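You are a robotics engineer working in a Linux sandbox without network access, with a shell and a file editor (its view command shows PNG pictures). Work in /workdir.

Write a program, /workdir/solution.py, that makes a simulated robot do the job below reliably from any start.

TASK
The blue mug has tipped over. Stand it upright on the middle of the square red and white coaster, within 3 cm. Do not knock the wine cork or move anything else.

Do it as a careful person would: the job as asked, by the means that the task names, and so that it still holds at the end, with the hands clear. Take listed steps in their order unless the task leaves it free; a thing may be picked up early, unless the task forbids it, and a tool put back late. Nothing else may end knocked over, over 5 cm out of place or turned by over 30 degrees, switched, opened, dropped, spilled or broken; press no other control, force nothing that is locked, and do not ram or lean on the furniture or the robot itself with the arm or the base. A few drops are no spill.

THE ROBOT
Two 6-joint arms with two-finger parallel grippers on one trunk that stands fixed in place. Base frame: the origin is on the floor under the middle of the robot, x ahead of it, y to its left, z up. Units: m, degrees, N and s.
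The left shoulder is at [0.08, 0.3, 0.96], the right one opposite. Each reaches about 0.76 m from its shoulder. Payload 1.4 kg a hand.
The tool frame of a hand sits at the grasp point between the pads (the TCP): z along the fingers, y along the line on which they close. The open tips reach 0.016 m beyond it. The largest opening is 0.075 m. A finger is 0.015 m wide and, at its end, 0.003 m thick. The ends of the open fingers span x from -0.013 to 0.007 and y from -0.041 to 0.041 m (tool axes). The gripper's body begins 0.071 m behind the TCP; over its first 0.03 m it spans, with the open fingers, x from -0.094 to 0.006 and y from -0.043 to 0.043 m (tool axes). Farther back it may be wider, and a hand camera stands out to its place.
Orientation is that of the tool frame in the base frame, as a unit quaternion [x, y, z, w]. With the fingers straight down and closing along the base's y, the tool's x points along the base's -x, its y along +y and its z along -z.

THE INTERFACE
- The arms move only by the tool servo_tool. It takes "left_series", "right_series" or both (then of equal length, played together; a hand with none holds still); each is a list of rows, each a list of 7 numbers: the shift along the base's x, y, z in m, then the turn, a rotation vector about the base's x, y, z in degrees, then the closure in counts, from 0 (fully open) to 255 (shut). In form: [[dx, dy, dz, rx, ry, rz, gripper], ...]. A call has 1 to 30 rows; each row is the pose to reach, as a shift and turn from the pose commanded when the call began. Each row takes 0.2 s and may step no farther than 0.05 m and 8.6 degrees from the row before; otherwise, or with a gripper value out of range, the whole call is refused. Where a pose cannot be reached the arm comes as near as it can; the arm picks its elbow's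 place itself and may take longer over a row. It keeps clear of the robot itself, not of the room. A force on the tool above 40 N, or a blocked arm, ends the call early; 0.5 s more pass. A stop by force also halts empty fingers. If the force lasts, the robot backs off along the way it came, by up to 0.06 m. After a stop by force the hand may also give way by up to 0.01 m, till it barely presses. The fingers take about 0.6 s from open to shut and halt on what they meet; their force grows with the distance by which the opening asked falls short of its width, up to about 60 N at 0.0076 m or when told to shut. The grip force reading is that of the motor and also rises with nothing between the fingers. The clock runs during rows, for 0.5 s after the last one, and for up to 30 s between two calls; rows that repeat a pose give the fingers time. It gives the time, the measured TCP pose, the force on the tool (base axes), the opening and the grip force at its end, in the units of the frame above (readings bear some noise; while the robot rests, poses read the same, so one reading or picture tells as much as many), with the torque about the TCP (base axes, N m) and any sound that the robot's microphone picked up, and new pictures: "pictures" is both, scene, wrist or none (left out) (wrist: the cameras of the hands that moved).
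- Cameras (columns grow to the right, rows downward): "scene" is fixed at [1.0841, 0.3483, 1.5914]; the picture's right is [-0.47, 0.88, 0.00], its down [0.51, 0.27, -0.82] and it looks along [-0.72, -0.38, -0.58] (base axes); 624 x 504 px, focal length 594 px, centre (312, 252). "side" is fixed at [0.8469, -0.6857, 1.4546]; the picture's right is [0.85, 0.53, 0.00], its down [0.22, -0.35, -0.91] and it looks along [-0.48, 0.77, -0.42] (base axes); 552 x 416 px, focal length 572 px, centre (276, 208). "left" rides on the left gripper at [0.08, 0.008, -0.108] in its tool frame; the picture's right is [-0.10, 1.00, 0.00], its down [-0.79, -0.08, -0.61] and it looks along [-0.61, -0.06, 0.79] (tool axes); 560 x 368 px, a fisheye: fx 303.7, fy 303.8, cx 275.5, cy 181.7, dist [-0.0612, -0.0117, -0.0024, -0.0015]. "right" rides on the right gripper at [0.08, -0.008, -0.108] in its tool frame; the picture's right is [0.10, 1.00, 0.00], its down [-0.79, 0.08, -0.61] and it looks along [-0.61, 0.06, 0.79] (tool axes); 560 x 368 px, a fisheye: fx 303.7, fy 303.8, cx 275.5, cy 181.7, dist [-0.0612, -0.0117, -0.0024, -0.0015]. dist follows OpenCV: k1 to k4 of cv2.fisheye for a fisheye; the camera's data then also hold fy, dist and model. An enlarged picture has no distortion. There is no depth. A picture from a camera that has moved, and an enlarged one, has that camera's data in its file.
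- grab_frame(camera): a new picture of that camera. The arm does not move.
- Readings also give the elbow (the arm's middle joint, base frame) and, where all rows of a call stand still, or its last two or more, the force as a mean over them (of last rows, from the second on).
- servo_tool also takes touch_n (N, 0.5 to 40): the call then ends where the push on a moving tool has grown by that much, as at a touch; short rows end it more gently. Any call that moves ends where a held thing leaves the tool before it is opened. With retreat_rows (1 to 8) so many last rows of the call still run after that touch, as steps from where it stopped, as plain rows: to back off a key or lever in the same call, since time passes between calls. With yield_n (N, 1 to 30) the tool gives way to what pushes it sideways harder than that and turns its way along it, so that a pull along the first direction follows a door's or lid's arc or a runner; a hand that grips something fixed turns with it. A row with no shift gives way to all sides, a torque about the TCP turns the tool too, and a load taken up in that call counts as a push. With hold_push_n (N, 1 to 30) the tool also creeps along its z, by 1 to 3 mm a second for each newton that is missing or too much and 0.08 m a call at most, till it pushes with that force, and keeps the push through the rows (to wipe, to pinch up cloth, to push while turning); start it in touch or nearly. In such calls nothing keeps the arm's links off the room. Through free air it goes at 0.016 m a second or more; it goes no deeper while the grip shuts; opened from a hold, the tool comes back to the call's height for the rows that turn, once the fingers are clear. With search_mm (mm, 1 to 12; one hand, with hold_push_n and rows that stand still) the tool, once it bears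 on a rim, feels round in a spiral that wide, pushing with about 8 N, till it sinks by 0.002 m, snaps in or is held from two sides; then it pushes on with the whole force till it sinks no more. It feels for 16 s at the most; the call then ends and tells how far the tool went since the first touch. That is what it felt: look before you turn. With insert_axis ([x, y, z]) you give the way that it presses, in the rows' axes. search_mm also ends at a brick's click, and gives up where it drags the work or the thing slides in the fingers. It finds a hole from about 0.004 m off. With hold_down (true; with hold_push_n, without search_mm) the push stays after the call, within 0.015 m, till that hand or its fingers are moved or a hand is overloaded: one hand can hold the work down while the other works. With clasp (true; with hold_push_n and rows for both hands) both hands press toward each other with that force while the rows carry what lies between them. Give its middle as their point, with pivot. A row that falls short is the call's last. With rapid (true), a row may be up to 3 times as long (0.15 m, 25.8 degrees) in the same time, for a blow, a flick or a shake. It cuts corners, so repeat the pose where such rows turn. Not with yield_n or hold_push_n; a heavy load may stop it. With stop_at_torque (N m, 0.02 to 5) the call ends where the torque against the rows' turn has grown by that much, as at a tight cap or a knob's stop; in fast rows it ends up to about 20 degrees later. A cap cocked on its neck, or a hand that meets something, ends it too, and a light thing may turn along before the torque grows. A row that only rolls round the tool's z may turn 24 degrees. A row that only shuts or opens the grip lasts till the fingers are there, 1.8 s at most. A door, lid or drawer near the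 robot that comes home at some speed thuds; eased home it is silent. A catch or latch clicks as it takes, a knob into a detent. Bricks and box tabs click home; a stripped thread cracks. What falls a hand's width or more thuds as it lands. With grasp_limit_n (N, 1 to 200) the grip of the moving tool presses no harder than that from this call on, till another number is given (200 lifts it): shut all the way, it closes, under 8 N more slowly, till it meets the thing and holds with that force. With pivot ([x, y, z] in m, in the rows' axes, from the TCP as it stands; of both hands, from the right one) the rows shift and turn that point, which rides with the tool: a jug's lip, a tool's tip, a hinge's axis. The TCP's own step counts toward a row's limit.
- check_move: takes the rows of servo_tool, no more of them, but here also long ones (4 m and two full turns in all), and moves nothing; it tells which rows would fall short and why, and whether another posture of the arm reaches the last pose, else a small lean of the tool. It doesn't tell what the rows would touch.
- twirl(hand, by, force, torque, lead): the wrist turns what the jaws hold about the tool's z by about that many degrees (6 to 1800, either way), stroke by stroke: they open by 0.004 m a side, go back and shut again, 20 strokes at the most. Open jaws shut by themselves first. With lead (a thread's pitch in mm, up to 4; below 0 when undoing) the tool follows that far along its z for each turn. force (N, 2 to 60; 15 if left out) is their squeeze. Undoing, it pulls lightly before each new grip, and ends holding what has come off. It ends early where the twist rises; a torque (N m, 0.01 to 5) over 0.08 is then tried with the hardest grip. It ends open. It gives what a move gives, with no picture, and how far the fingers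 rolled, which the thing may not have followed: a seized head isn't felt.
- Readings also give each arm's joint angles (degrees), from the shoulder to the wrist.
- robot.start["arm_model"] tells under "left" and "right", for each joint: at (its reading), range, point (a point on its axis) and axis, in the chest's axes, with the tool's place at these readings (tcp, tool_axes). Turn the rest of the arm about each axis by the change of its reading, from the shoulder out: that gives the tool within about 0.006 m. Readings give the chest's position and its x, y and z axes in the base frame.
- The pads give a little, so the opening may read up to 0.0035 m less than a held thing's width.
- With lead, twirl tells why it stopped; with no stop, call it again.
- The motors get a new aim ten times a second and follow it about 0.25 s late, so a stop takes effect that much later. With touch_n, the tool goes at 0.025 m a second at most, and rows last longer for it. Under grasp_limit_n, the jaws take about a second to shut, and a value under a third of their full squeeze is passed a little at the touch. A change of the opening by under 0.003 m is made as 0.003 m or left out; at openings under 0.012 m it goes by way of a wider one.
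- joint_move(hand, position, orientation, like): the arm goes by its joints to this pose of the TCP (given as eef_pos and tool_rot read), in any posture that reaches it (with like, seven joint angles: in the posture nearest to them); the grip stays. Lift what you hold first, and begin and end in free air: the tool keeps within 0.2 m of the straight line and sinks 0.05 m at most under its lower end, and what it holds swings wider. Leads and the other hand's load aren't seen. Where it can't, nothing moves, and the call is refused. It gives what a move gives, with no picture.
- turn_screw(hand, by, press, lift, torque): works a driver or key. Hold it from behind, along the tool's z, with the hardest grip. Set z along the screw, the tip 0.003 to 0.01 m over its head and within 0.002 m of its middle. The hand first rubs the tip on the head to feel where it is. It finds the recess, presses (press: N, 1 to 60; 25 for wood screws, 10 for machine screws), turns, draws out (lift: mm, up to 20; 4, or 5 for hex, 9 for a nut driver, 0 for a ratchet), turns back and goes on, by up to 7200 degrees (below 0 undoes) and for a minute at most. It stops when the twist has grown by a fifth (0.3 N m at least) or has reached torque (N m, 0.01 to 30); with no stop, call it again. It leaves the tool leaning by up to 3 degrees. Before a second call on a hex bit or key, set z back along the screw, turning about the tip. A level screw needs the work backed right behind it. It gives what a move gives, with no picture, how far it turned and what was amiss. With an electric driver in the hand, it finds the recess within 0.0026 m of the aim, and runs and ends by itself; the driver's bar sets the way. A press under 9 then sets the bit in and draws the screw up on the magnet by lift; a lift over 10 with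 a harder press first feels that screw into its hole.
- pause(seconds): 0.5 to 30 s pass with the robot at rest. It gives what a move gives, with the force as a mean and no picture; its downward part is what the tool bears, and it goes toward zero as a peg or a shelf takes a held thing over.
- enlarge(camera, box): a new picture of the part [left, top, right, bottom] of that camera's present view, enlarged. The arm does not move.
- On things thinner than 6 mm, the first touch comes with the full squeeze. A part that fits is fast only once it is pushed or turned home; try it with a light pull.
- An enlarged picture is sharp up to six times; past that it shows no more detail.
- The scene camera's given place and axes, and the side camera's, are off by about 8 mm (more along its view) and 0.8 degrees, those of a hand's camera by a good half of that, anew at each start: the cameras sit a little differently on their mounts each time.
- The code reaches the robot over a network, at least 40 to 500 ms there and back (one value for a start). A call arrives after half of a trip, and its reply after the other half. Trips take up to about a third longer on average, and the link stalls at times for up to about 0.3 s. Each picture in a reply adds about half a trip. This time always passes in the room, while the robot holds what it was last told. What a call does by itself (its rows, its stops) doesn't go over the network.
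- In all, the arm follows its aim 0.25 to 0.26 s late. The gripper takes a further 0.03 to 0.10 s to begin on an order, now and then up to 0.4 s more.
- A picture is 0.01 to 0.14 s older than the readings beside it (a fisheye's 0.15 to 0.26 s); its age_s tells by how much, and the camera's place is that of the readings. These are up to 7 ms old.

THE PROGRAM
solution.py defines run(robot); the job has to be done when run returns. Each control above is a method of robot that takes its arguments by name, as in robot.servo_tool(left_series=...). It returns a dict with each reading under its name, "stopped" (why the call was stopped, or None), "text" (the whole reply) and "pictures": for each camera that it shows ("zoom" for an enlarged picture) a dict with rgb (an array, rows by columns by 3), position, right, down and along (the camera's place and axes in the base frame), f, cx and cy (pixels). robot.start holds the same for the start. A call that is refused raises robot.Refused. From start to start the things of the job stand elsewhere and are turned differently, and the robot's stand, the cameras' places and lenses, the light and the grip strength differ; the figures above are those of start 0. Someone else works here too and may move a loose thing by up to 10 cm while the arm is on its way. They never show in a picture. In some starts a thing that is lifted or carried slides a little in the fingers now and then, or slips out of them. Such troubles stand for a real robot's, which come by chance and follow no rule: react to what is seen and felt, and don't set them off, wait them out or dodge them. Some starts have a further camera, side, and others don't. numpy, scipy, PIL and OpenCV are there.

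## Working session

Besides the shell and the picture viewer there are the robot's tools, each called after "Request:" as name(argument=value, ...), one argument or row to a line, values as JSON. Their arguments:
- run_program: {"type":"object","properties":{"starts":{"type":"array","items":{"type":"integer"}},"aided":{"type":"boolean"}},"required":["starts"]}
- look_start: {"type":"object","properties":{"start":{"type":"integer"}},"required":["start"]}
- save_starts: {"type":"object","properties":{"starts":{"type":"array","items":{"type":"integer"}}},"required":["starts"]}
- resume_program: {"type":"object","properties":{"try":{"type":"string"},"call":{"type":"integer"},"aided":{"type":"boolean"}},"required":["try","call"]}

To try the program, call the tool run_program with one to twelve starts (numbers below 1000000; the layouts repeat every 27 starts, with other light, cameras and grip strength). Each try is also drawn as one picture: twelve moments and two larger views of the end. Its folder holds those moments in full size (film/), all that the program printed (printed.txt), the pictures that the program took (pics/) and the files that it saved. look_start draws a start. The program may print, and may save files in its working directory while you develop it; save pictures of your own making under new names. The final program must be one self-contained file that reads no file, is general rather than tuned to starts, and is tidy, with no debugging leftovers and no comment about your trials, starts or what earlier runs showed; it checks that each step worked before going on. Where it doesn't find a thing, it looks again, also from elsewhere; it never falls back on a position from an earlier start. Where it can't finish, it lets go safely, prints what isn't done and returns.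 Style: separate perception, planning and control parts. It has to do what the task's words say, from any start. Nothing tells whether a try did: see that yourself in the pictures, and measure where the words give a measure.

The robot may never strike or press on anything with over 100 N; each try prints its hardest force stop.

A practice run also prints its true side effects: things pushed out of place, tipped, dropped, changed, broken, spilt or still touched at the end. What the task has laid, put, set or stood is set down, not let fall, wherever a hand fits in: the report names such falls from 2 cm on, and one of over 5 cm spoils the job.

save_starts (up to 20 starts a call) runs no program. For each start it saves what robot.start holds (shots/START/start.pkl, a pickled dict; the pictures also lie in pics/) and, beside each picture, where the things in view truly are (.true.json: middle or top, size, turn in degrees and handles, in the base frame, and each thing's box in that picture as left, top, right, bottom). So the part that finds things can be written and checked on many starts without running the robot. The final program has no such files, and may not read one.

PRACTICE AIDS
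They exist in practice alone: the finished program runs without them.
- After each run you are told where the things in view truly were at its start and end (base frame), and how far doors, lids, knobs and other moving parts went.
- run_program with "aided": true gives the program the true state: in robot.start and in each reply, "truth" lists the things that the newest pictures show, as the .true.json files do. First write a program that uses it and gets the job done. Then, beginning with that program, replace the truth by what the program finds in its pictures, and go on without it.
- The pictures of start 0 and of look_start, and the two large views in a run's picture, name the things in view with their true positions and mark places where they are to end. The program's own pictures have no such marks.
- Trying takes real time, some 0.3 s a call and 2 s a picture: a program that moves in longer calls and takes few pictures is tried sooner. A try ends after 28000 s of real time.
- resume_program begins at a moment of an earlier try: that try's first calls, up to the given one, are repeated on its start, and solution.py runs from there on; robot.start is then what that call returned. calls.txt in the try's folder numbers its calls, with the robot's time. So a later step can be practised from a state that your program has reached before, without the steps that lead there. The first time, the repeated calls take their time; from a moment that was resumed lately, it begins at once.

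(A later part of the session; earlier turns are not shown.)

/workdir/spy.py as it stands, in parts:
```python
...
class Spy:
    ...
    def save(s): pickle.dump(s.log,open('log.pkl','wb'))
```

View /workdir/runs/015_start1009/film.png

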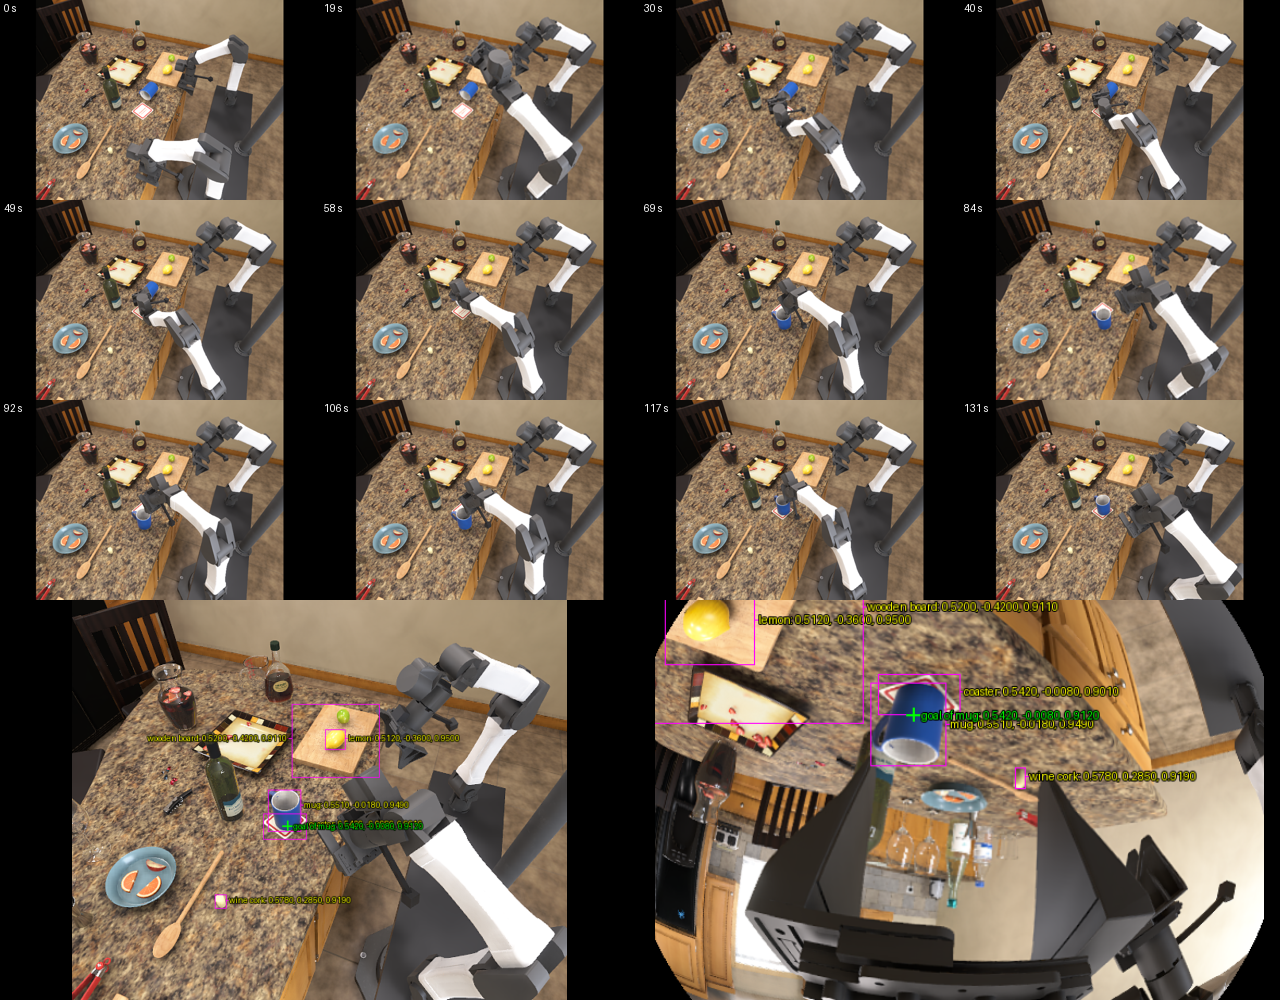

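View /workdir/runs/015_start1004/film.png

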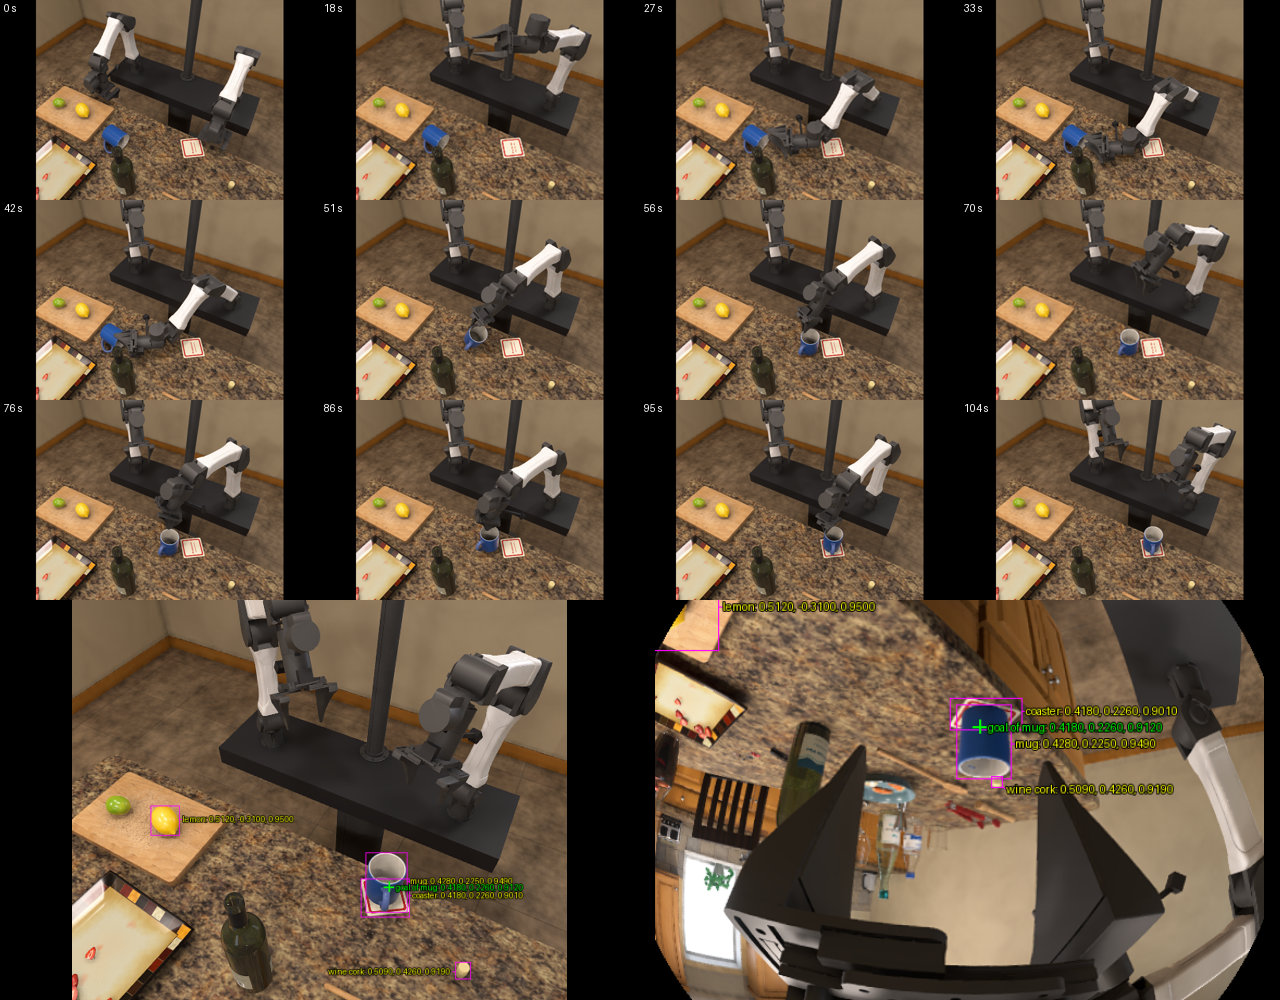

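```bash
cd /workdir && cat cl.py; ls runs/015_start1009 runs/015_start1009/film; cat runs/015_start1009/printed.txt; cut -c1-170 runs/015_start1009/calls.txt | head -150
```

```text
"""calls of a traced run: cl.py run start first last"""
from dev import *
r,s,a,b=sys.argv[1:5];L=pickle.load(open(f'runs/{r}_start{s}/log.pkl','rb'));hand=sys.argv[5] if len(sys.argv)>5 else 'left'
mm=lambda v:(np.asarray(v)*1000).round().astype(int).tolist()
for n,name,kw,rep,T in L:
    if int(a)<=n<=int(b):
        M=true_mug(T['mug'])
        if name=='grab_frame':print(n,'pic',kw['camera'],'mug',mm(M[:3,3]),T['mug']['tilt']) if kw['camera']=='scene' else 0
        else:
            rows=kw.get(hand+'_series',[[0]*7])
            print(n,name,len(rows),'cmd',mm(rows[-1][:3]),np.round(rows[-1][3:6]).tolist(),'t',rep.get('time'),'tcp',mm(rep[hand+'_eef_pos']),'F',np.round(rep[hand+'_contact_force']).tolist(),'open',rep[hand+'_opening'],rep.get('stopped') or '')
runs/015_start1009:
calls.txt
film
film.png
pics
printed.txt
solution.py

runs/015_start1009/film:
00_0s.png
01_19s.png
02_30s.png
03_40s.png
04_49s.png
05_58s.png
06_69s.png
07_84s.png
08_92s.png
09_106s.png
10_117s.png
11_131s.png
The mug stands on the middle of the coaster.
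1 1.9 s servo_tool
2 3.5 s servo_tool
3 6.4 s servo_tool
4 9.0 s servo_tool
5 9.2 s grab_frame
6 9.6 s grab_frame
7 9.9 s grab_frame
8 10.3 s grab_frame
9 18.7 s servo_tool
10 18.9 s grab_frame
11 19.2 s grab_frame
12 19.6 s grab_frame
13 23.4 s servo_tool
14 23.7 s grab_frame
15 24.0 s grab_frame
16 24.4 s grab_frame
17 29.8 s servo_tool
18 30.0 s grab_frame
19 30.4 s grab_frame
20 30.7 s grab_frame
21 31.6 s grab_frame
22 33.3 s servo_tool
23 33.6 s grab_frame
24 33.9 s grab_frame
25 34.3 s grab_frame
26 35.2 s grab_frame
27 36.3 s servo_tool
28 36.5 s grab_frame
29 36.9 s grab_frame
30 37.2 s grab_frame
31 38.1 s grab_frame
32 40.2 s servo_tool
33 40.5 s grab_frame
34 40.8 s grab_frame
35 41.2 s grab_frame
36 42.1 s grab_frame
37 43.8 s servo_tool
38 45.5 s servo_tool
39 45.8 s grab_frame
40 46.1 s grab_frame
41 46.5 s grab_frame
42 46.9 s grab_frame
43 48.4 s servo_tool
44 48.6 s grab_frame
45 49.0 s grab_frame
46 49.3 s grab_frame
47 49.7 s grab_frame
48 51.0 s servo_tool
49 51.2 s grab_frame
50 51.6 s grab_frame
51 51.9 s grab_frame
52 52.3 s grab_frame
53 54.6 s servo_tool
54 54.9 s grab_frame
55 55.2 s grab_frame
56 55.6 s grab_frame
57 55.9 s grab_frame
58 58.0 s servo_tool
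59 58.3 s grab_frame
60 58.6 s grab_frame
61 59.0 s grab_frame
62 59.4 s grab_frame
63 62.0 s servo_tool
64 62.2 s grab_frame
65 62.6 s grab_frame
66 62.9 s grab_frame
67 63.3 s grab_frame
68 65.3 s servo_tool
69 65.5 s grab_frame
70 65.9 s grab_frame
71 66.2 s grab_frame
72 66.6 s grab_frame
73 69.0 s servo_tool
74 69.2 s grab_frame
75 69.6 s grab_frame
76 70.0 s grab_frame
77 70.3 s grab_frame
78 72.0 s servo_tool
79 73.8 s servo_tool
80 76.8 s servo_tool
81 77.0 s grab_frame
82 77.4 s grab_frame
83 77.8 s grab_frame
84 78.1 s grab_frame
85 84.2 s servo_tool
86 84.4 s grab_frame
87 84.8 s grab_frame
88 85.1 s grab_frame
89 87.5 s servo_tool
90 87.7 s grab_frame
91 88.1 s grab_frame
92 88.4 s grab_frame
93 91.4 s servo_tool
94 91.6 s grab_frame
95 92.0 s grab_frame
96 92.3 s grab_frame
97 93.3 s grab_frame
98 94.8 s servo_tool
99 95.0 s grab_frame
100 95.4 s grab_frame
101 95.8 s grab_frame
102 96.8 s grab_frame
103 98.8 s servo_tool
104 99.8 s servo_tool
105 100.0 s grab_frame
106 100.4 s grab_frame
107 100.7 s grab_frame
108 101.7 s grab_frame
109 103.8 s servo_tool
110 105.3 s servo_tool
111 105.5 s grab_frame
112 105.9 s grab_frame
113 106.3 s grab_frame
114 106.6 s grab_frame
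115 108.5 s servo_tool
116 108.8 s grab_frame
117 109.1 s grab_frame
118 109.5 s grab_frame
119 109.8 s grab_frame
120 112.4 s servo_tool
121 112.7 s grab_frame
122 113.0 s grab_frame
123 113.4 s grab_frame
124 113.7 s grab_frame
125 116.3 s servo_tool
126 116.6 s grab_frame
127 116.9 s grab_frame
128 117.3 s grab_frame
129 117.6 s grab_frame
130 119.3 s servo_tool
131 121.3 s servo_tool
132 124.7 s servo_tool
133 127.8 s servo_tool
134 129.6 s servo_tool
135 129.8 s grab_frame
136 130.2 s grab_frame
137 130.6 s grab_frame
138 130.9 s grab_frame
```

```bash
cd /workdir && ls runs/015_start1009/pics | grep png | tr '\n' ' '; echo; cat > sheet.py <<'EOF'
import sys,glob,os
from PIL import Image,ImageDraw
run,a,b,cams,out=sys.argv[1],int(sys.argv[2]),int(sys.argv[3]),sys.argv[4].split(','),sys.argv[5]
rows=[]
for c in cams:
    fs=[f for f in sorted(glob.glob(f'runs/{run}/pics/*_{c}.png')) if a<=int(os.path.basename(f).split('_')[0])<=b]
    rows.append(fs)
W=max(len(r) for r in rows);w=min(480,1920//W);h=int(w*0.8)
S=Image.new('RGB',(W*w,len(rows)*h))
for j,r in enumerate(rows):
    for i,f in enumerate(r):
        im=Image.open(f).convert('RGB');im.thumbnail((w,h));S.paste(im,(i*w,j*h));ImageDraw.Draw(S).text((i*w+3,j*h+3),os.path.basename(f),fill='yellow')
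S.save(out)
EOF
grep -n servo runs/015_start1004/calls.txt | tr '\n' ';'; echo; grep -n servo runs/015_start1002/calls.txt | tr '\n' ';'
```

```text
000_left.png 000_right.png 000_scene.png 000_side.png 006_scene.png 007_side.png 008_left.png 009_right.png 012_scene.png 013_side.png 014_right.png 016_scene.png 017_side.png 018_right.png 021_scene.png 022_side.png 023_right.png 024_left.png 026_scene.png 027_side.png 028_right.png 029_left.png 031_scene.png 032_side.png 033_right.png 034_left.png 036_scene.png 037_side.png 038_right.png 039_left.png 043_scene.png 044_side.png 045_right.png 046_left.png 048_scene.png 049_side.png 050_right.png 051_left.png 053_scene.png 054_side.png 055_right.png 056_left.png 058_scene.png 059_side.png 060_right.png 061_left.png 063_scene.png 064_side.png 065_right.png 066_left.png 068_scene.png 069_side.png 070_right.png 071_left.png 073_scene.png 074_side.png 075_right.png 076_left.png 078_scene.png 079_side.png 080_right.png 081_left.png 086_scene.png 087_side.png 088_left.png 089_right.png 092_scene.png 093_side.png 094_right.png 096_scene.png 097_side.png 098_right.png 100_scene.png 101_side.png 102_right.png 103_left.png 105_scene.png 106_side.png 107_right.png 108_left.png 111_scene.png 112_side.png 113_right.png 114_left.png 118_scene.png 119_side.png 120_right.png 121_left.png 123_scene.png 124_side.png 125_right.png 126_left.png 128_scene.png 129_side.png 130_right.png 131_left.png 133_scene.png 134_side.png 135_right.png 136_left.png 143_scene.png 144_side.png 145_left.png 146_right.png 
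1:1 1.8 s servo_tool;2:2 3.2 s servo_tool;3:3 5.9 s servo_tool;4:4 8.9 s servo_tool;9:9 17.9 s servo_tool;13:13 21.9 s servo_tool;17:17 27.4 s servo_tool;22:22 30.5 s servo_tool;27:27 32.5 s servo_tool;32:32 35.6 s servo_tool;37:37 38.6 s servo_tool;38:38 40.2 s servo_tool;43:43 42.3 s servo_tool;48:48 45.6 s servo_tool;53:53 48.4 s servo_tool;58:58 50.9 s servo_tool;63:63 53.3 s servo_tool;68:68 55.8 s servo_tool;73:73 58.1 s servo_tool;74:74 59.6 s servo_tool;75:75 62.9 s servo_tool;80:80 69.5 s servo_tool;84:84 72.1 s servo_tool;88:88 75.4 s servo_tool;93:93 78.2 s servo_tool;98:98 81.3 s servo_tool;103:103 84.4 s servo_tool;104:104 85.9 s servo_tool;109:109 88.3 s servo_tool;114:114 91.4 s servo_tool;119:119 94.4 s servo_tool;124:124 97.3 s servo_tool;125:125 99.0 s servo_tool;126:126 101.7 s servo_tool;127:127 103.6 s servo_tool;
1:1 1.9 s servo_tool;2:2 3.4 s servo_tool;3:3 6.0 s servo_tool;4:4 9.3 s servo_tool;9:9 19.1 s servo_tool;13:13 23.7 s servo_tool;17:17 29.9 s servo_tool;22:22 33.9 s servo_tool;27:27 36.8 s servo_tool;28:28 37.7 s servo_tool;33:33 40.5 s servo_tool;34:34 41.5 s servo_tool;39:39 45.2 s servo_tool;40:40 46.3 s servo_tool;45:45 49.9 s servo_tool;46:46 51.6 s servo_tool;51:51 54.4 s servo_tool;56:56 56.9 s servo_tool;61:61 60.5 s servo_tool;66:66 63.6 s servo_tool;71:71 66.7 s servo_tool;76:76 69.6 s servo_tool;81:81 72.5 s servo_tool;86:86 76.0 s servo_tool;91:91 79.6 s servo_tool;96:96 83.4 s servo_tool;101:101 87.5 s servo_tool;106:106 90.4 s servo_tool;107:107 92.6 s servo_tool;108:108 96.2 s servo_tool;
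```

View /workdir/runs/015_start1002/film.png

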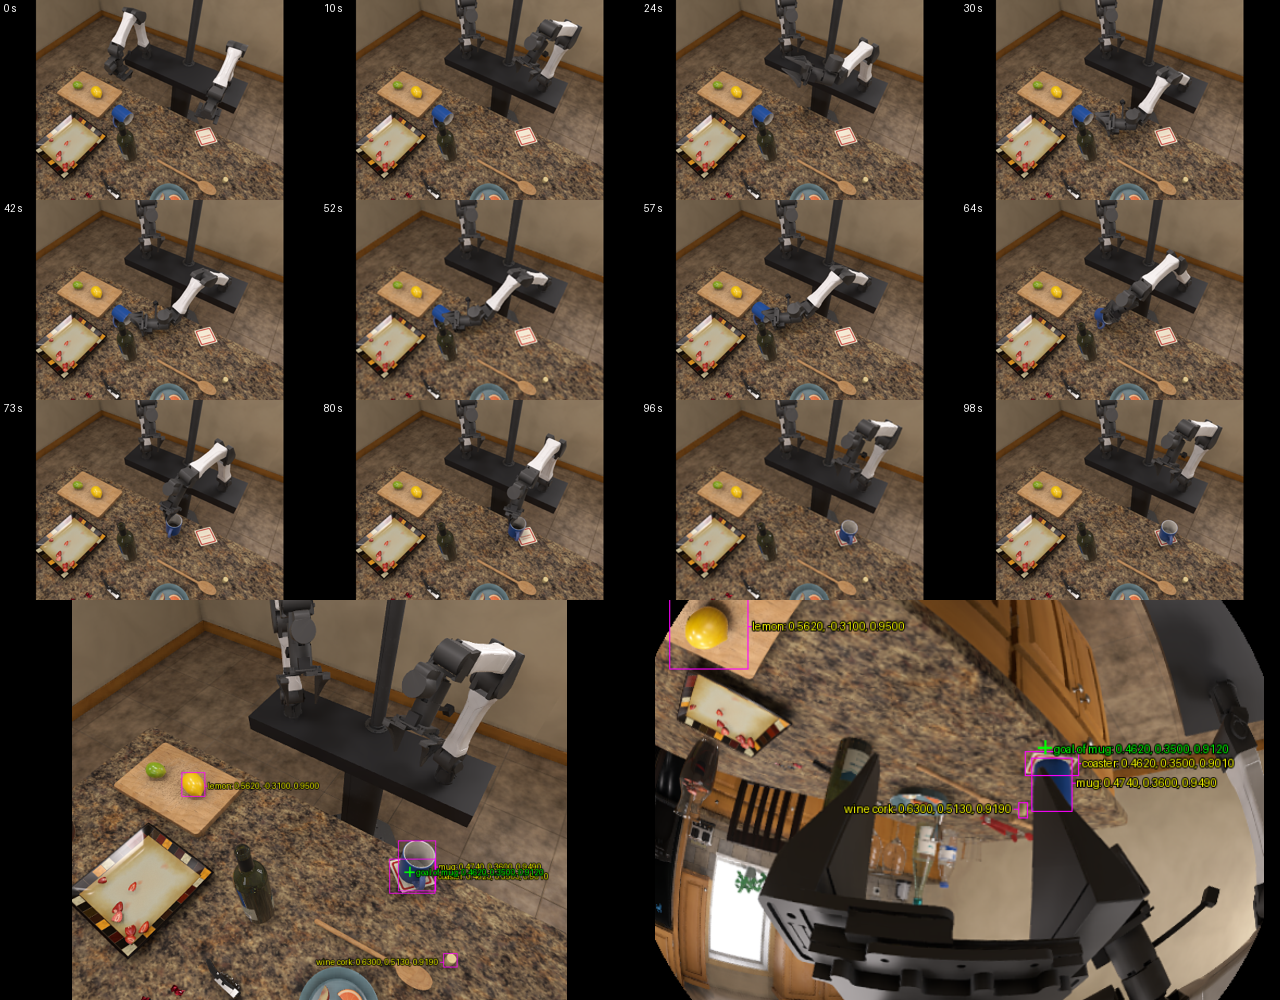

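```bash
cd /workdir && python3 sheet.py 015_start1009 68 89 side,right,left /tmp/s1009.png && ls runs/015_start1004/pics | grep png | tr '\n' ' ' && python3 sheet.py 015_start1004 63 84 scene,side,left /tmp/s1004.png; sed -n '/^# Control/,$p' solution.py
```

```text
000_left.png 000_right.png 000_scene.png 000_side.png 006_scene.png 007_side.png 008_left.png 009_right.png 012_scene.png 013_side.png 014_right.png 016_scene.png 017_side.png 018_right.png 021_scene.png 022_side.png 023_right.png 024_left.png 026_scene.png 027_side.png 028_right.png 029_left.png 031_scene.png 032_side.png 033_right.png 034_left.png 036_scene.png 037_side.png 038_right.png 039_left.png 042_scene.png 043_side.png 044_right.png 045_left.png 047_scene.png 048_side.png 049_right.png 050_left.png 052_scene.png 053_side.png 054_right.png 055_left.png 057_scene.png 058_side.png 059_right.png 060_left.png 062_scene.png 063_side.png 064_right.png 065_left.png 067_scene.png 068_side.png 069_right.png 070_left.png 072_scene.png 073_side.png 074_right.png 075_left.png 080_scene.png 081_side.png 082_left.png 083_right.png 086_scene.png 087_side.png 088_right.png 090_scene.png 091_side.png 092_right.png 094_scene.png 095_side.png 096_right.png 097_left.png 099_scene.png 100_side.png 101_right.png 102_left.png 104_scene.png 105_side.png 106_right.png 107_left.png 110_scene.png 111_side.png 112_right.png 113_left.png 115_scene.png 116_side.png 117_right.png 118_left.png 120_scene.png 121_side.png 122_right.png 123_left.png 125_scene.png 126_side.png 127_right.png 128_left.png 134_scene.png 135_side.png 136_left.png 137_right.png # Control
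# ======================================================================

class Arm:
    """Drives one arm along joint paths, making up for its friction and its sag.

    The bias is what the hand's camera has shown the tool's reading to be off by.
    """
    DEAD_BAND = np.radians([0.15, 0.5, 0.5, 0.35, 0.25, 0.3])
    ROW_TIME, ROW_TURN = 0.2, np.radians(6.0)

    def __init__(self, robot, hand):
        self.robot, self.hand = robot, hand
        self.kin = Kinematics(robot.start, hand)
        self.reply = robot.start
        self.closure = 0
        self.bias = np.zeros(6)
        self.rebase()

    @property
    def reading(self):
        R = Rotation.from_quat(self.reply[self.hand + "_tool_rot"]).as_matrix()
        return pose(R, self.reply[self.hand + "_eef_pos"])

    @property
    def tool(self):
        return nudged(self.reading, self.bias)

    @property
    def q(self):
        return self.kin.inverse(self.tool)[0]

    @property
    def opening(self):
        return self.reply[self.hand + "_opening"]

    def calibrate(self, view):
        """Take over the correction that a view of this hand's camera has been given."""
        self.bias = change_between(self.reading, view.pose @ np.linalg.inv(view.read) @ self.reading)

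    def rebase(self):
        """Take the arm's present place for the one that is commanded."""
        self.aim = self.reading
        self.drag = np.zeros(6)

    def send(self, aims):
        """One call through these commanded poses; False if it was stopped."""
        rows = [[float(v) for v in (*(T[:3, 3] - self.aim[:3, 3]),
                                    *np.degrees(to_rotvec(T[:3, :3] @ self.aim[:3, :3].T)))]
                + [self.closure] for T in aims]
        self.reply = self.robot.servo_tool(**{self.hand + "_series": rows}, pictures="none")
        self.aim = aims[-1]
        if self.reply["stopped"]:
            self.rebase()
        return not self.reply["stopped"]

    def rows_to(self, start, end, speed):
        distance, angle = gap(start, end)
        count = int(np.ceil(max(distance / (speed * self.ROW_TIME), angle / self.ROW_TURN, 1e-6)))
        return list(between(start, end, np.arange(1, count + 1) / count))

    def pace(self, path, speed):
        """The joint path cut into steps of one row each."""
        tools = self.kin.forward(path)
        steps = np.array([gap(A, B) for A, B in zip(tools, tools[1:])])
        rows = np.maximum(steps[:, 0] / (speed * self.ROW_TIME), steps[:, 1] / self.ROW_TURN)
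        rows = np.maximum(rows, np.abs(np.diff(path, axis=0)).max(1) / self.ROW_TURN) / 0.8
        clock = np.concatenate([[0], np.cumsum(rows + 1e-6)])
        ticks = np.linspace(0, clock[-1], int(np.ceil(clock[-1])) + 1)[1:]
        return np.column_stack([np.interp(ticks, clock, joint) for joint in path.T])

    def follow(self, path, speed, stride=20):
        """Follow a joint path, measuring the sag anew after each stride of rows."""
        steps = self.pace(np.vstack([self.q, path]), speed)
        for part in np.array_split(steps, int(np.ceil(len(steps) / stride))):
            last = self.q
            sag = self.kin.inverse(self.aim)[0] - last - self.drag
            aims = [self.aim]
            for q in part:
                self.drag = np.clip(self.drag + 2 * (q - last), -self.DEAD_BAND, self.DEAD_BAND)
                command = np.clip(q + sag + self.drag, self.kin.low + 0.02, self.kin.high - 0.02)
                aims += self.rows_to(aims[-1], self.kin.forward(command), min(1.5 * speed, 0.24))
                last = q
            for first in range(1, len(aims), 30):
                if not self.send(aims[first:first + 30]):
                    return False
        return True

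    def move_line(self, target, speed, tolerance=None, tries=3):
        """Move the tool straight to a pose; with a tolerance, correct what is left over."""
        for _ in range(tries):
            line = between(self.tool, target, np.linspace(0, 1, 9)[1:])
            if not self.follow(self.kin.inverse(line)[0], speed):
                return False
            distance, angle = gap(self.tool, target)
            if tolerance is None or (distance < tolerance and angle < np.radians(2.5)):
                break
        return True

    def preset_opening(self, opening):
        """Have the fingers take this opening with the next move."""
        self.closure = int(round(255 * (1 - opening / MAX_OPENING)))

    def set_opening(self, opening):
        self.preset_opening(opening)
        return self.send([self.aim] * 3)


# ======================================================================
# The job
# ======================================================================

ATTEMPTS = 12
SEARCH_TARGETS = [(0.55, 0.1), (0.5, 0.3), (0.55, -0.15), (0.72, 0.15), (0.42, 0.0)]
LOAD_SAG = 0.012
LEAST_DEPTH = 0.014
WALL_OPENINGS = 0.0015, 0.018


class Job:
    """Looks, picks the mug up, rights it, sets it on the coaster and looks again, until it stands there."""

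    def __init__(self, robot):
        self.arms = {hand: Arm(robot, hand) for hand in HANDS}
        self.eyes = Eyes(robot)
        self.layout = None
        self.arm = None
        self.grip = None

    def do(self):
        """Gives what isn't done, or None when the job is."""
        places = self.eyes.first_glance()
        for arm in self.arms.values():
            arm.move_line(shifted(arm.tool, UP * 0.07), 0.15)
        for attempt in range(ATTEMPTS + 1):
            if not self.survey(places):
                return "the mug and the coaster could not both be found"
            places = [mug_middle(self.layout.mug)[:2], self.layout.coaster]
            fault = self.fault()
            if fault is None or attempt == ATTEMPTS:
                return fault
            pinch = plan_pinch(self.arms.values(), self.layout)
            if pinch is None:
                places = [SEARCH_TARGETS[attempt % len(SEARCH_TARGETS)]]
                continue
            self.arm = self.arms[pinch.hand]
            if self.reach(pinch) and self.pick_up(pinch):
                self.carry(pinch)
            self.let_go()

    def fault(self):
        """What the latest survey shows to be amiss, or None."""
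        mug = self.layout.mug
        if mug_tilt(mug) > np.radians(8):
            return "the mug does not stand upright"
        if off_centre(mug, self.layout.coaster) > 0.025:
            return "the mug stands, but not on the middle of the coaster"
        return None

    def survey(self, places):
        """Raise both hands and look, toward the given places first; True if enough was seen."""
        found = False
        for target in ([np.mean(places, axis=0)] if places else []) + SEARCH_TARGETS:
            posts = self.layout.posts + mug_posts(self.layout.mug) if self.layout else []
            for arm in self.arms.values():
                end = lookout(arm.kin, target)
                if np.abs(end - arm.q).max() > np.radians(8):
                    arm.preset_opening(MAX_OPENING)
                    arm.follow(plan_transit(arm.kin, arm.q, end, MAX_OPENING, posts)[0], 0.2)
                    arm.bias = np.zeros(6)
            layout = self.eyes.survey()
            if layout:
                if self.layout:
                    layout.corks = layout.corks or self.layout.corks
                    layout.bottles = layout.bottles or self.layout.bottles
                self.layout, found = layout, True
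                if (layout.corks and layout.bottles) or self.fault() is None:
                    break
        return found

    def undisturbed(self, views, path):
        """Whether the mug still rests where it did and no cork has come near this joint path."""
        corks = self.layout.refresh_corks(views)
        free = room(*self.arm.kin.balls(path, ENTRY_OPENING), corks).min() > 0.04
        return not self.layout.refresh_mug(views) and free

    def sight(self, path):
        """Find the hand's true place by the resting mug; False if things aren't where they were."""
        views = self.eyes.watch(self.arm.hand)
        if not self.undisturbed(views, path):
            return False
        own = self.eyes.own_view(self.arm)
        mug = fit_mug(self.layout.mug, KNOWN, views, own)
        if not shows_mug(own, mug):
            return False
        self.arm.calibrate(own)
        self.layout.mug = mug
        return True

    def reach(self, pinch):
        """Bring the open fingers astride the mug's wall; True if they are."""
        arm = self.arm
        approach = approach_poses(self.layout.mug, pinch.grip)[1:]
        way_in = arm.kin.inverse(approach)[0]
        arm.preset_opening(ENTRY_OPENING)
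        for first, last in ((1, 22), (22, 34)):
            if not arm.follow(pinch.path[first:last], 0.15):
                return False
            if not self.undisturbed(self.eyes.watch(arm.hand), np.vstack([pinch.path[last:], way_in])):
                return False
        if not (arm.follow(pinch.path[last:], 0.1) and self.sight(way_in)):
            return False
        for target in approach:
            for _ in range(3):
                if not (arm.move_line(target, 0.05, 0.003, tries=2) and self.sight(way_in)):
                    return False
                if gap(arm.tool, target)[0] < 0.005:
                    break
            if gap(arm.tool, target)[0] > 0.010:
                return False
        return True

    def track(self):
        """Measure the held mug and the hand anew; gives the watching views, or None if the mug is gone."""
        arm = self.arm
        views = self.eyes.watch(arm.hand)
        mug, own = find_held_mug(arm.tool @ np.linalg.inv(self.grip), views, self.eyes.own_view(arm))
        if arm.opening < WALL_OPENINGS[0] or not shows_mug(own, mug):
            return None
        arm.calibrate(own)
        self.layout.mug, self.grip = mug, np.linalg.inv(mug) @ arm.tool
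        return views

    def pick_up(self, pinch):
        """Shut the fingers and lift; True if the mug hangs in a sound pinch."""
        arm = self.arm
        self.grip = pinch.grip
        if not (arm.set_opening(0.0) and WALL_OPENINGS[0] < arm.opening < WALL_OPENINGS[1]):
            return False
        rise = CARRY_HEIGHT + LOAD_SAG
        for _ in range(4):
            if not arm.move_line(shifted(arm.tool, UP * rise), 0.06) or self.track() is None:
                return False
            if pinch_depth(self.grip) < LEAST_DEPTH:
                return False
            rise = CARRY_HEIGHT - mug_height(self.layout.mug)
            if rise < 0.008:
                return True
        return False

    def convey(self, way):
        """Take the mug along a way, or until something has moved; False if the hold doesn't last."""
        arm, layout = self.arm, self.layout
        for part in strides(way):
            if not arm.follow(arm.kin.inverse(part @ self.grip)[0], 0.09):
                return False
            views = self.track()
            if views is None:
                return False
            if mug_tilt(part[-1]) < np.radians(10) and mug_height(part[-1]) < CARRY_HEIGHT + 0.005:
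                if pinch_depth(self.grip) < LEAST_DEPTH:
                    return False
                if any([layout.refresh_coaster(views), layout.refresh_corks(views)]):
                    break
        return True

    def carry(self, pinch):
        """Right the mug and bring it over the coaster, as far as the hold and the arm allow."""
        kin, layout = self.arm.kin, self.layout
        if mug_tilt(layout.mug) > np.radians(20) or not pinch.reaches_goal:
            way = plan_righting(kin, self.grip, layout)
            if way is None or not self.convey(way):
                return
        for _ in range(6):
            if off_centre(layout.mug, layout.coaster) < 0.019 and mug_tilt(layout.mug) < np.radians(4):
                return
            way = plan_delivery(kin, self.grip, layout)
            if way is None or not self.convey(way):
                return

    def set_down(self):
        """Lower what is held until it rests on what lies below."""
        arm = self.arm
        for _ in range(3):
            if arm.opening < WALL_OPENINGS[0]:
                return
            height = mug_height(arm.tool @ np.linalg.inv(self.grip))
            arm.move_line(shifted(arm.tool, -UP * max(height, 0.002)), 0.03)
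            if self.track() is None or mug_height(self.layout.mug) < 0.006:
                return

    def let_go(self):
        """Set the mug down if it is held, open, and draw the fingers out of its mouth."""
        arm = self.arm
        if arm is None:
            return
        if self.grip is not None:
            self.set_down()
            arm.set_opening(RELEASE_OPENING)
        mug = self.layout.mug
        grip = np.linalg.inv(mug) @ arm.tool
        if np.hypot(*grip[:2, 3]) < 0.07 and -0.02 < pinch_depth(grip) < 0.05:
            arm.move_line(mug @ drawn_out(grip, 0.025), 0.06)
        if mug_tilt(mug) > np.radians(45):
            arm.move_line(shifted(arm.tool, UP * 0.04), 0.08)
        self.arm = self.grip = None


def run(robot):
    job = Job(robot)
    try:
        undone = job.do()
    except robot.Refused as refusal:
        undone = f"the robot refused a call ({refusal})"
        with suppress(robot.Refused):
            job.let_go()
    print("The mug stands on the middle of the coaster." if undone is None else f"Not done: {undone}.")
```

View /tmp/s1009.png

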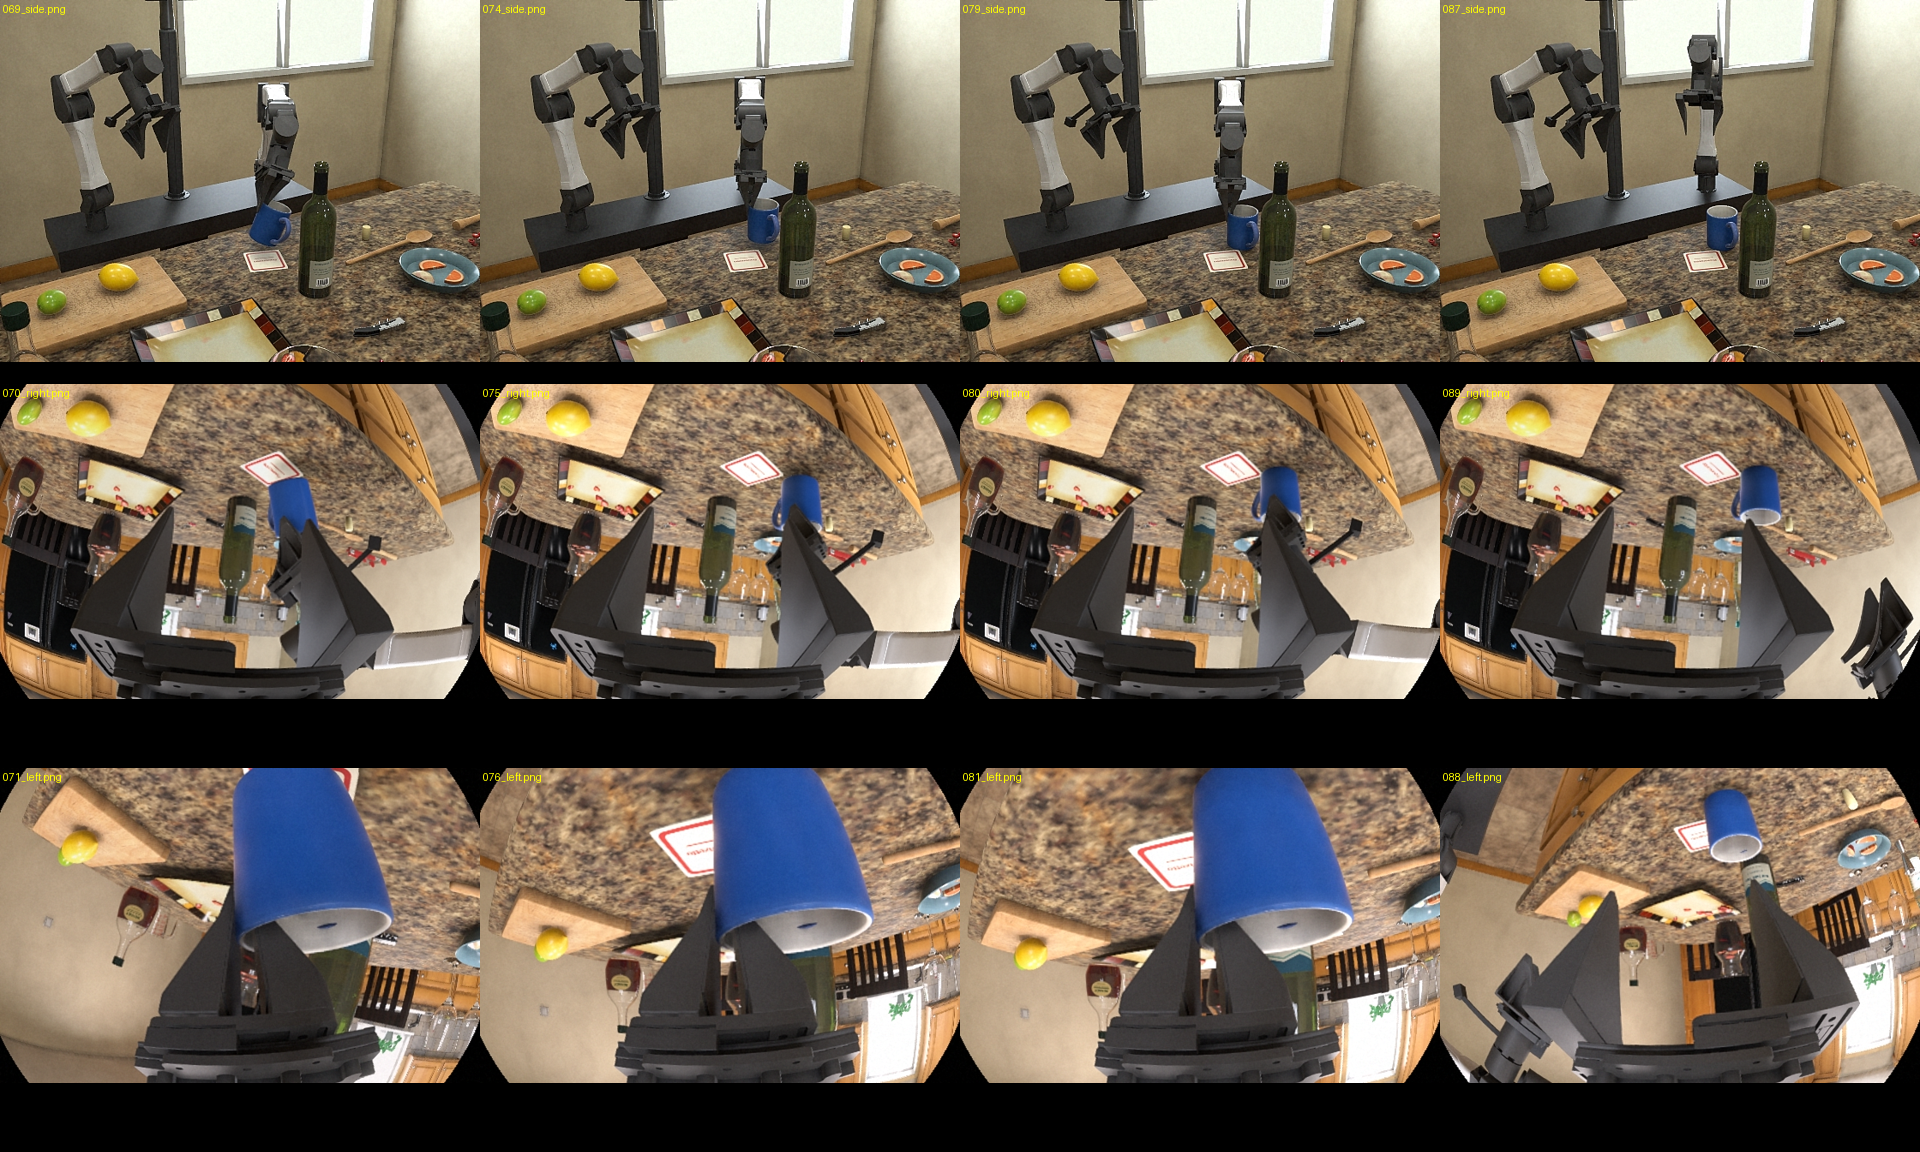

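View /tmp/s1004.png

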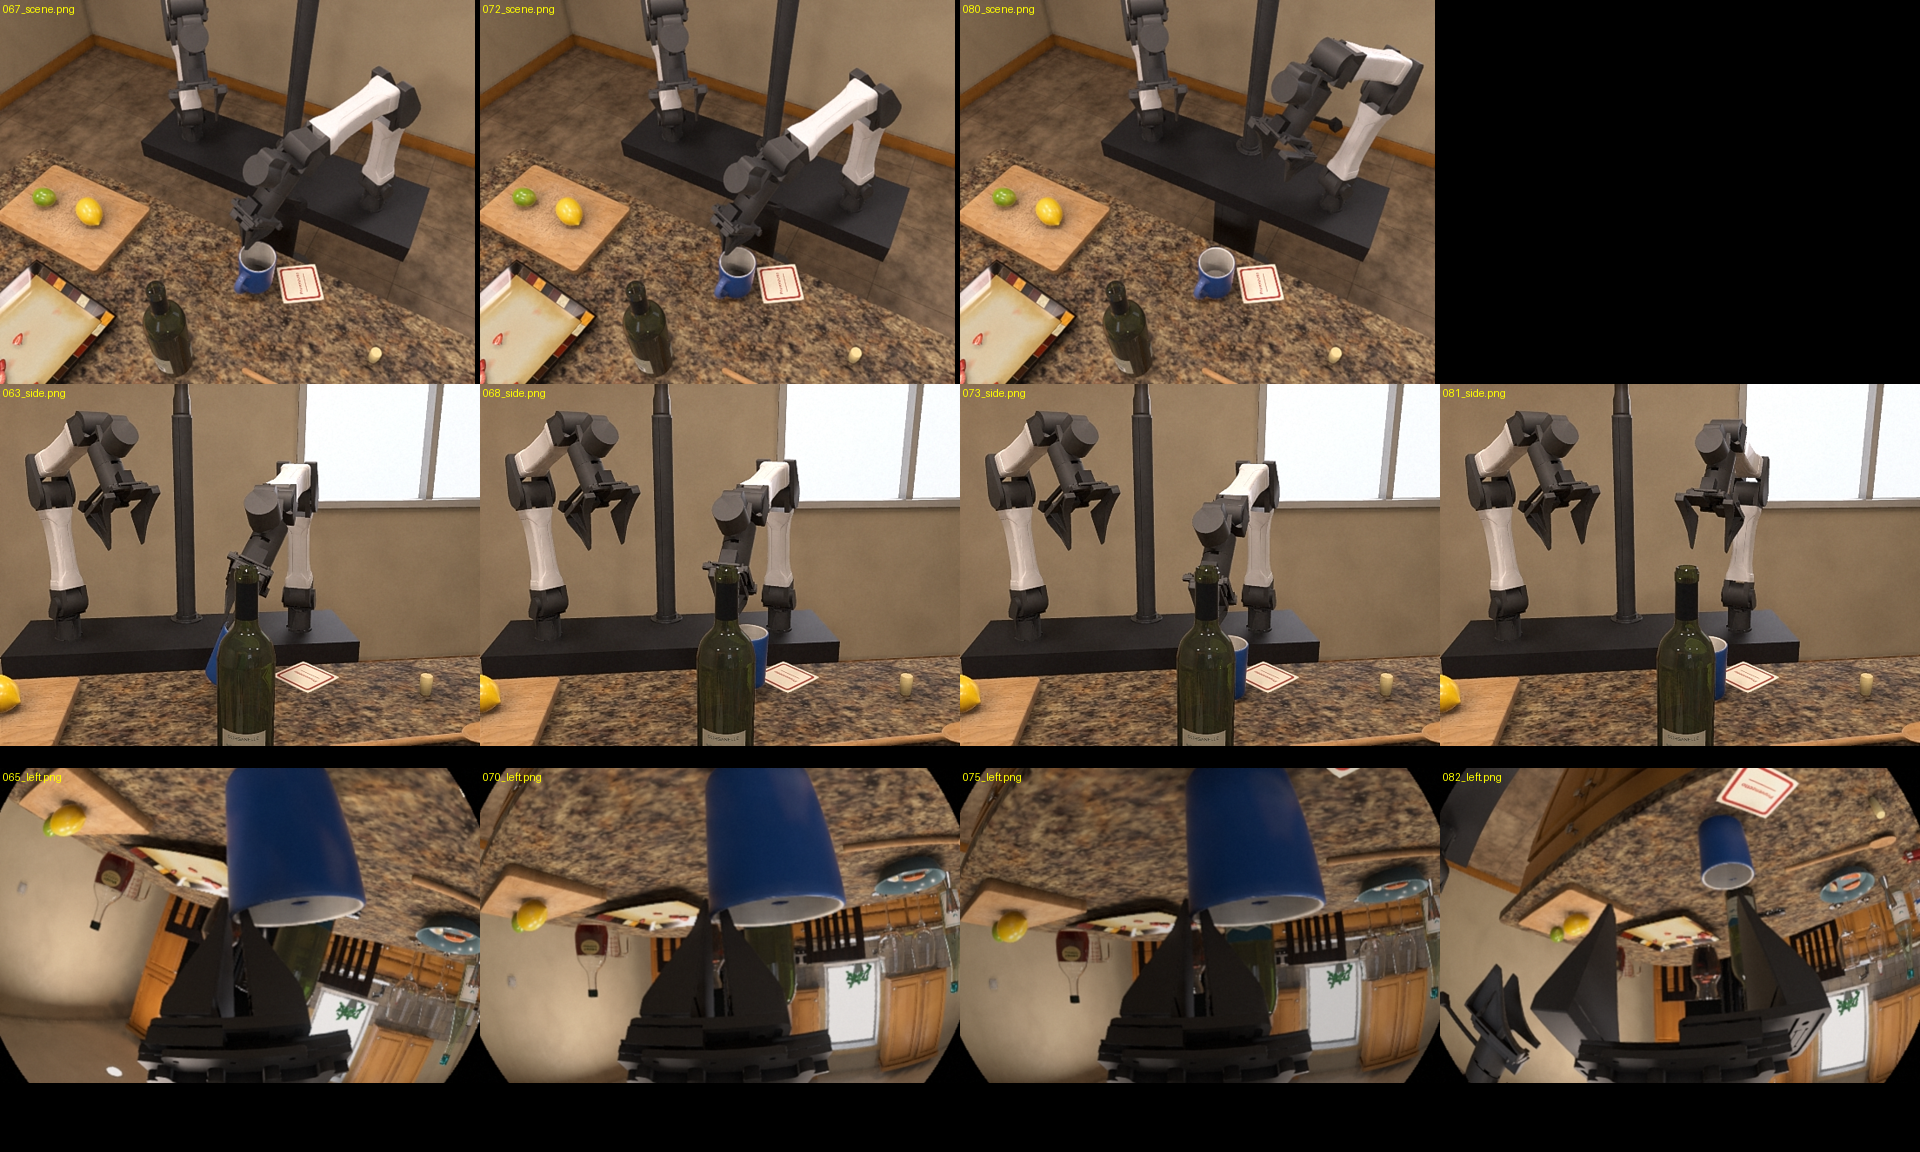

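```bash
cd /workdir && python3 sheet.py 015_start1004 42 70 left /tmp/a.png && python3 sheet.py 015_start1009 43 76 left /tmp/b.png && python3 -c "
from PIL import Image
a,b=Image.open('/tmp/a.png'),Image.open('/tmp/b.png');S=Image.new('RGB',(1920,a.height+b.height));S.paste(a,(0,0));S.paste(b,(0,a.height));S.save('/tmp/c.png')"
```

```text
(no output)
```

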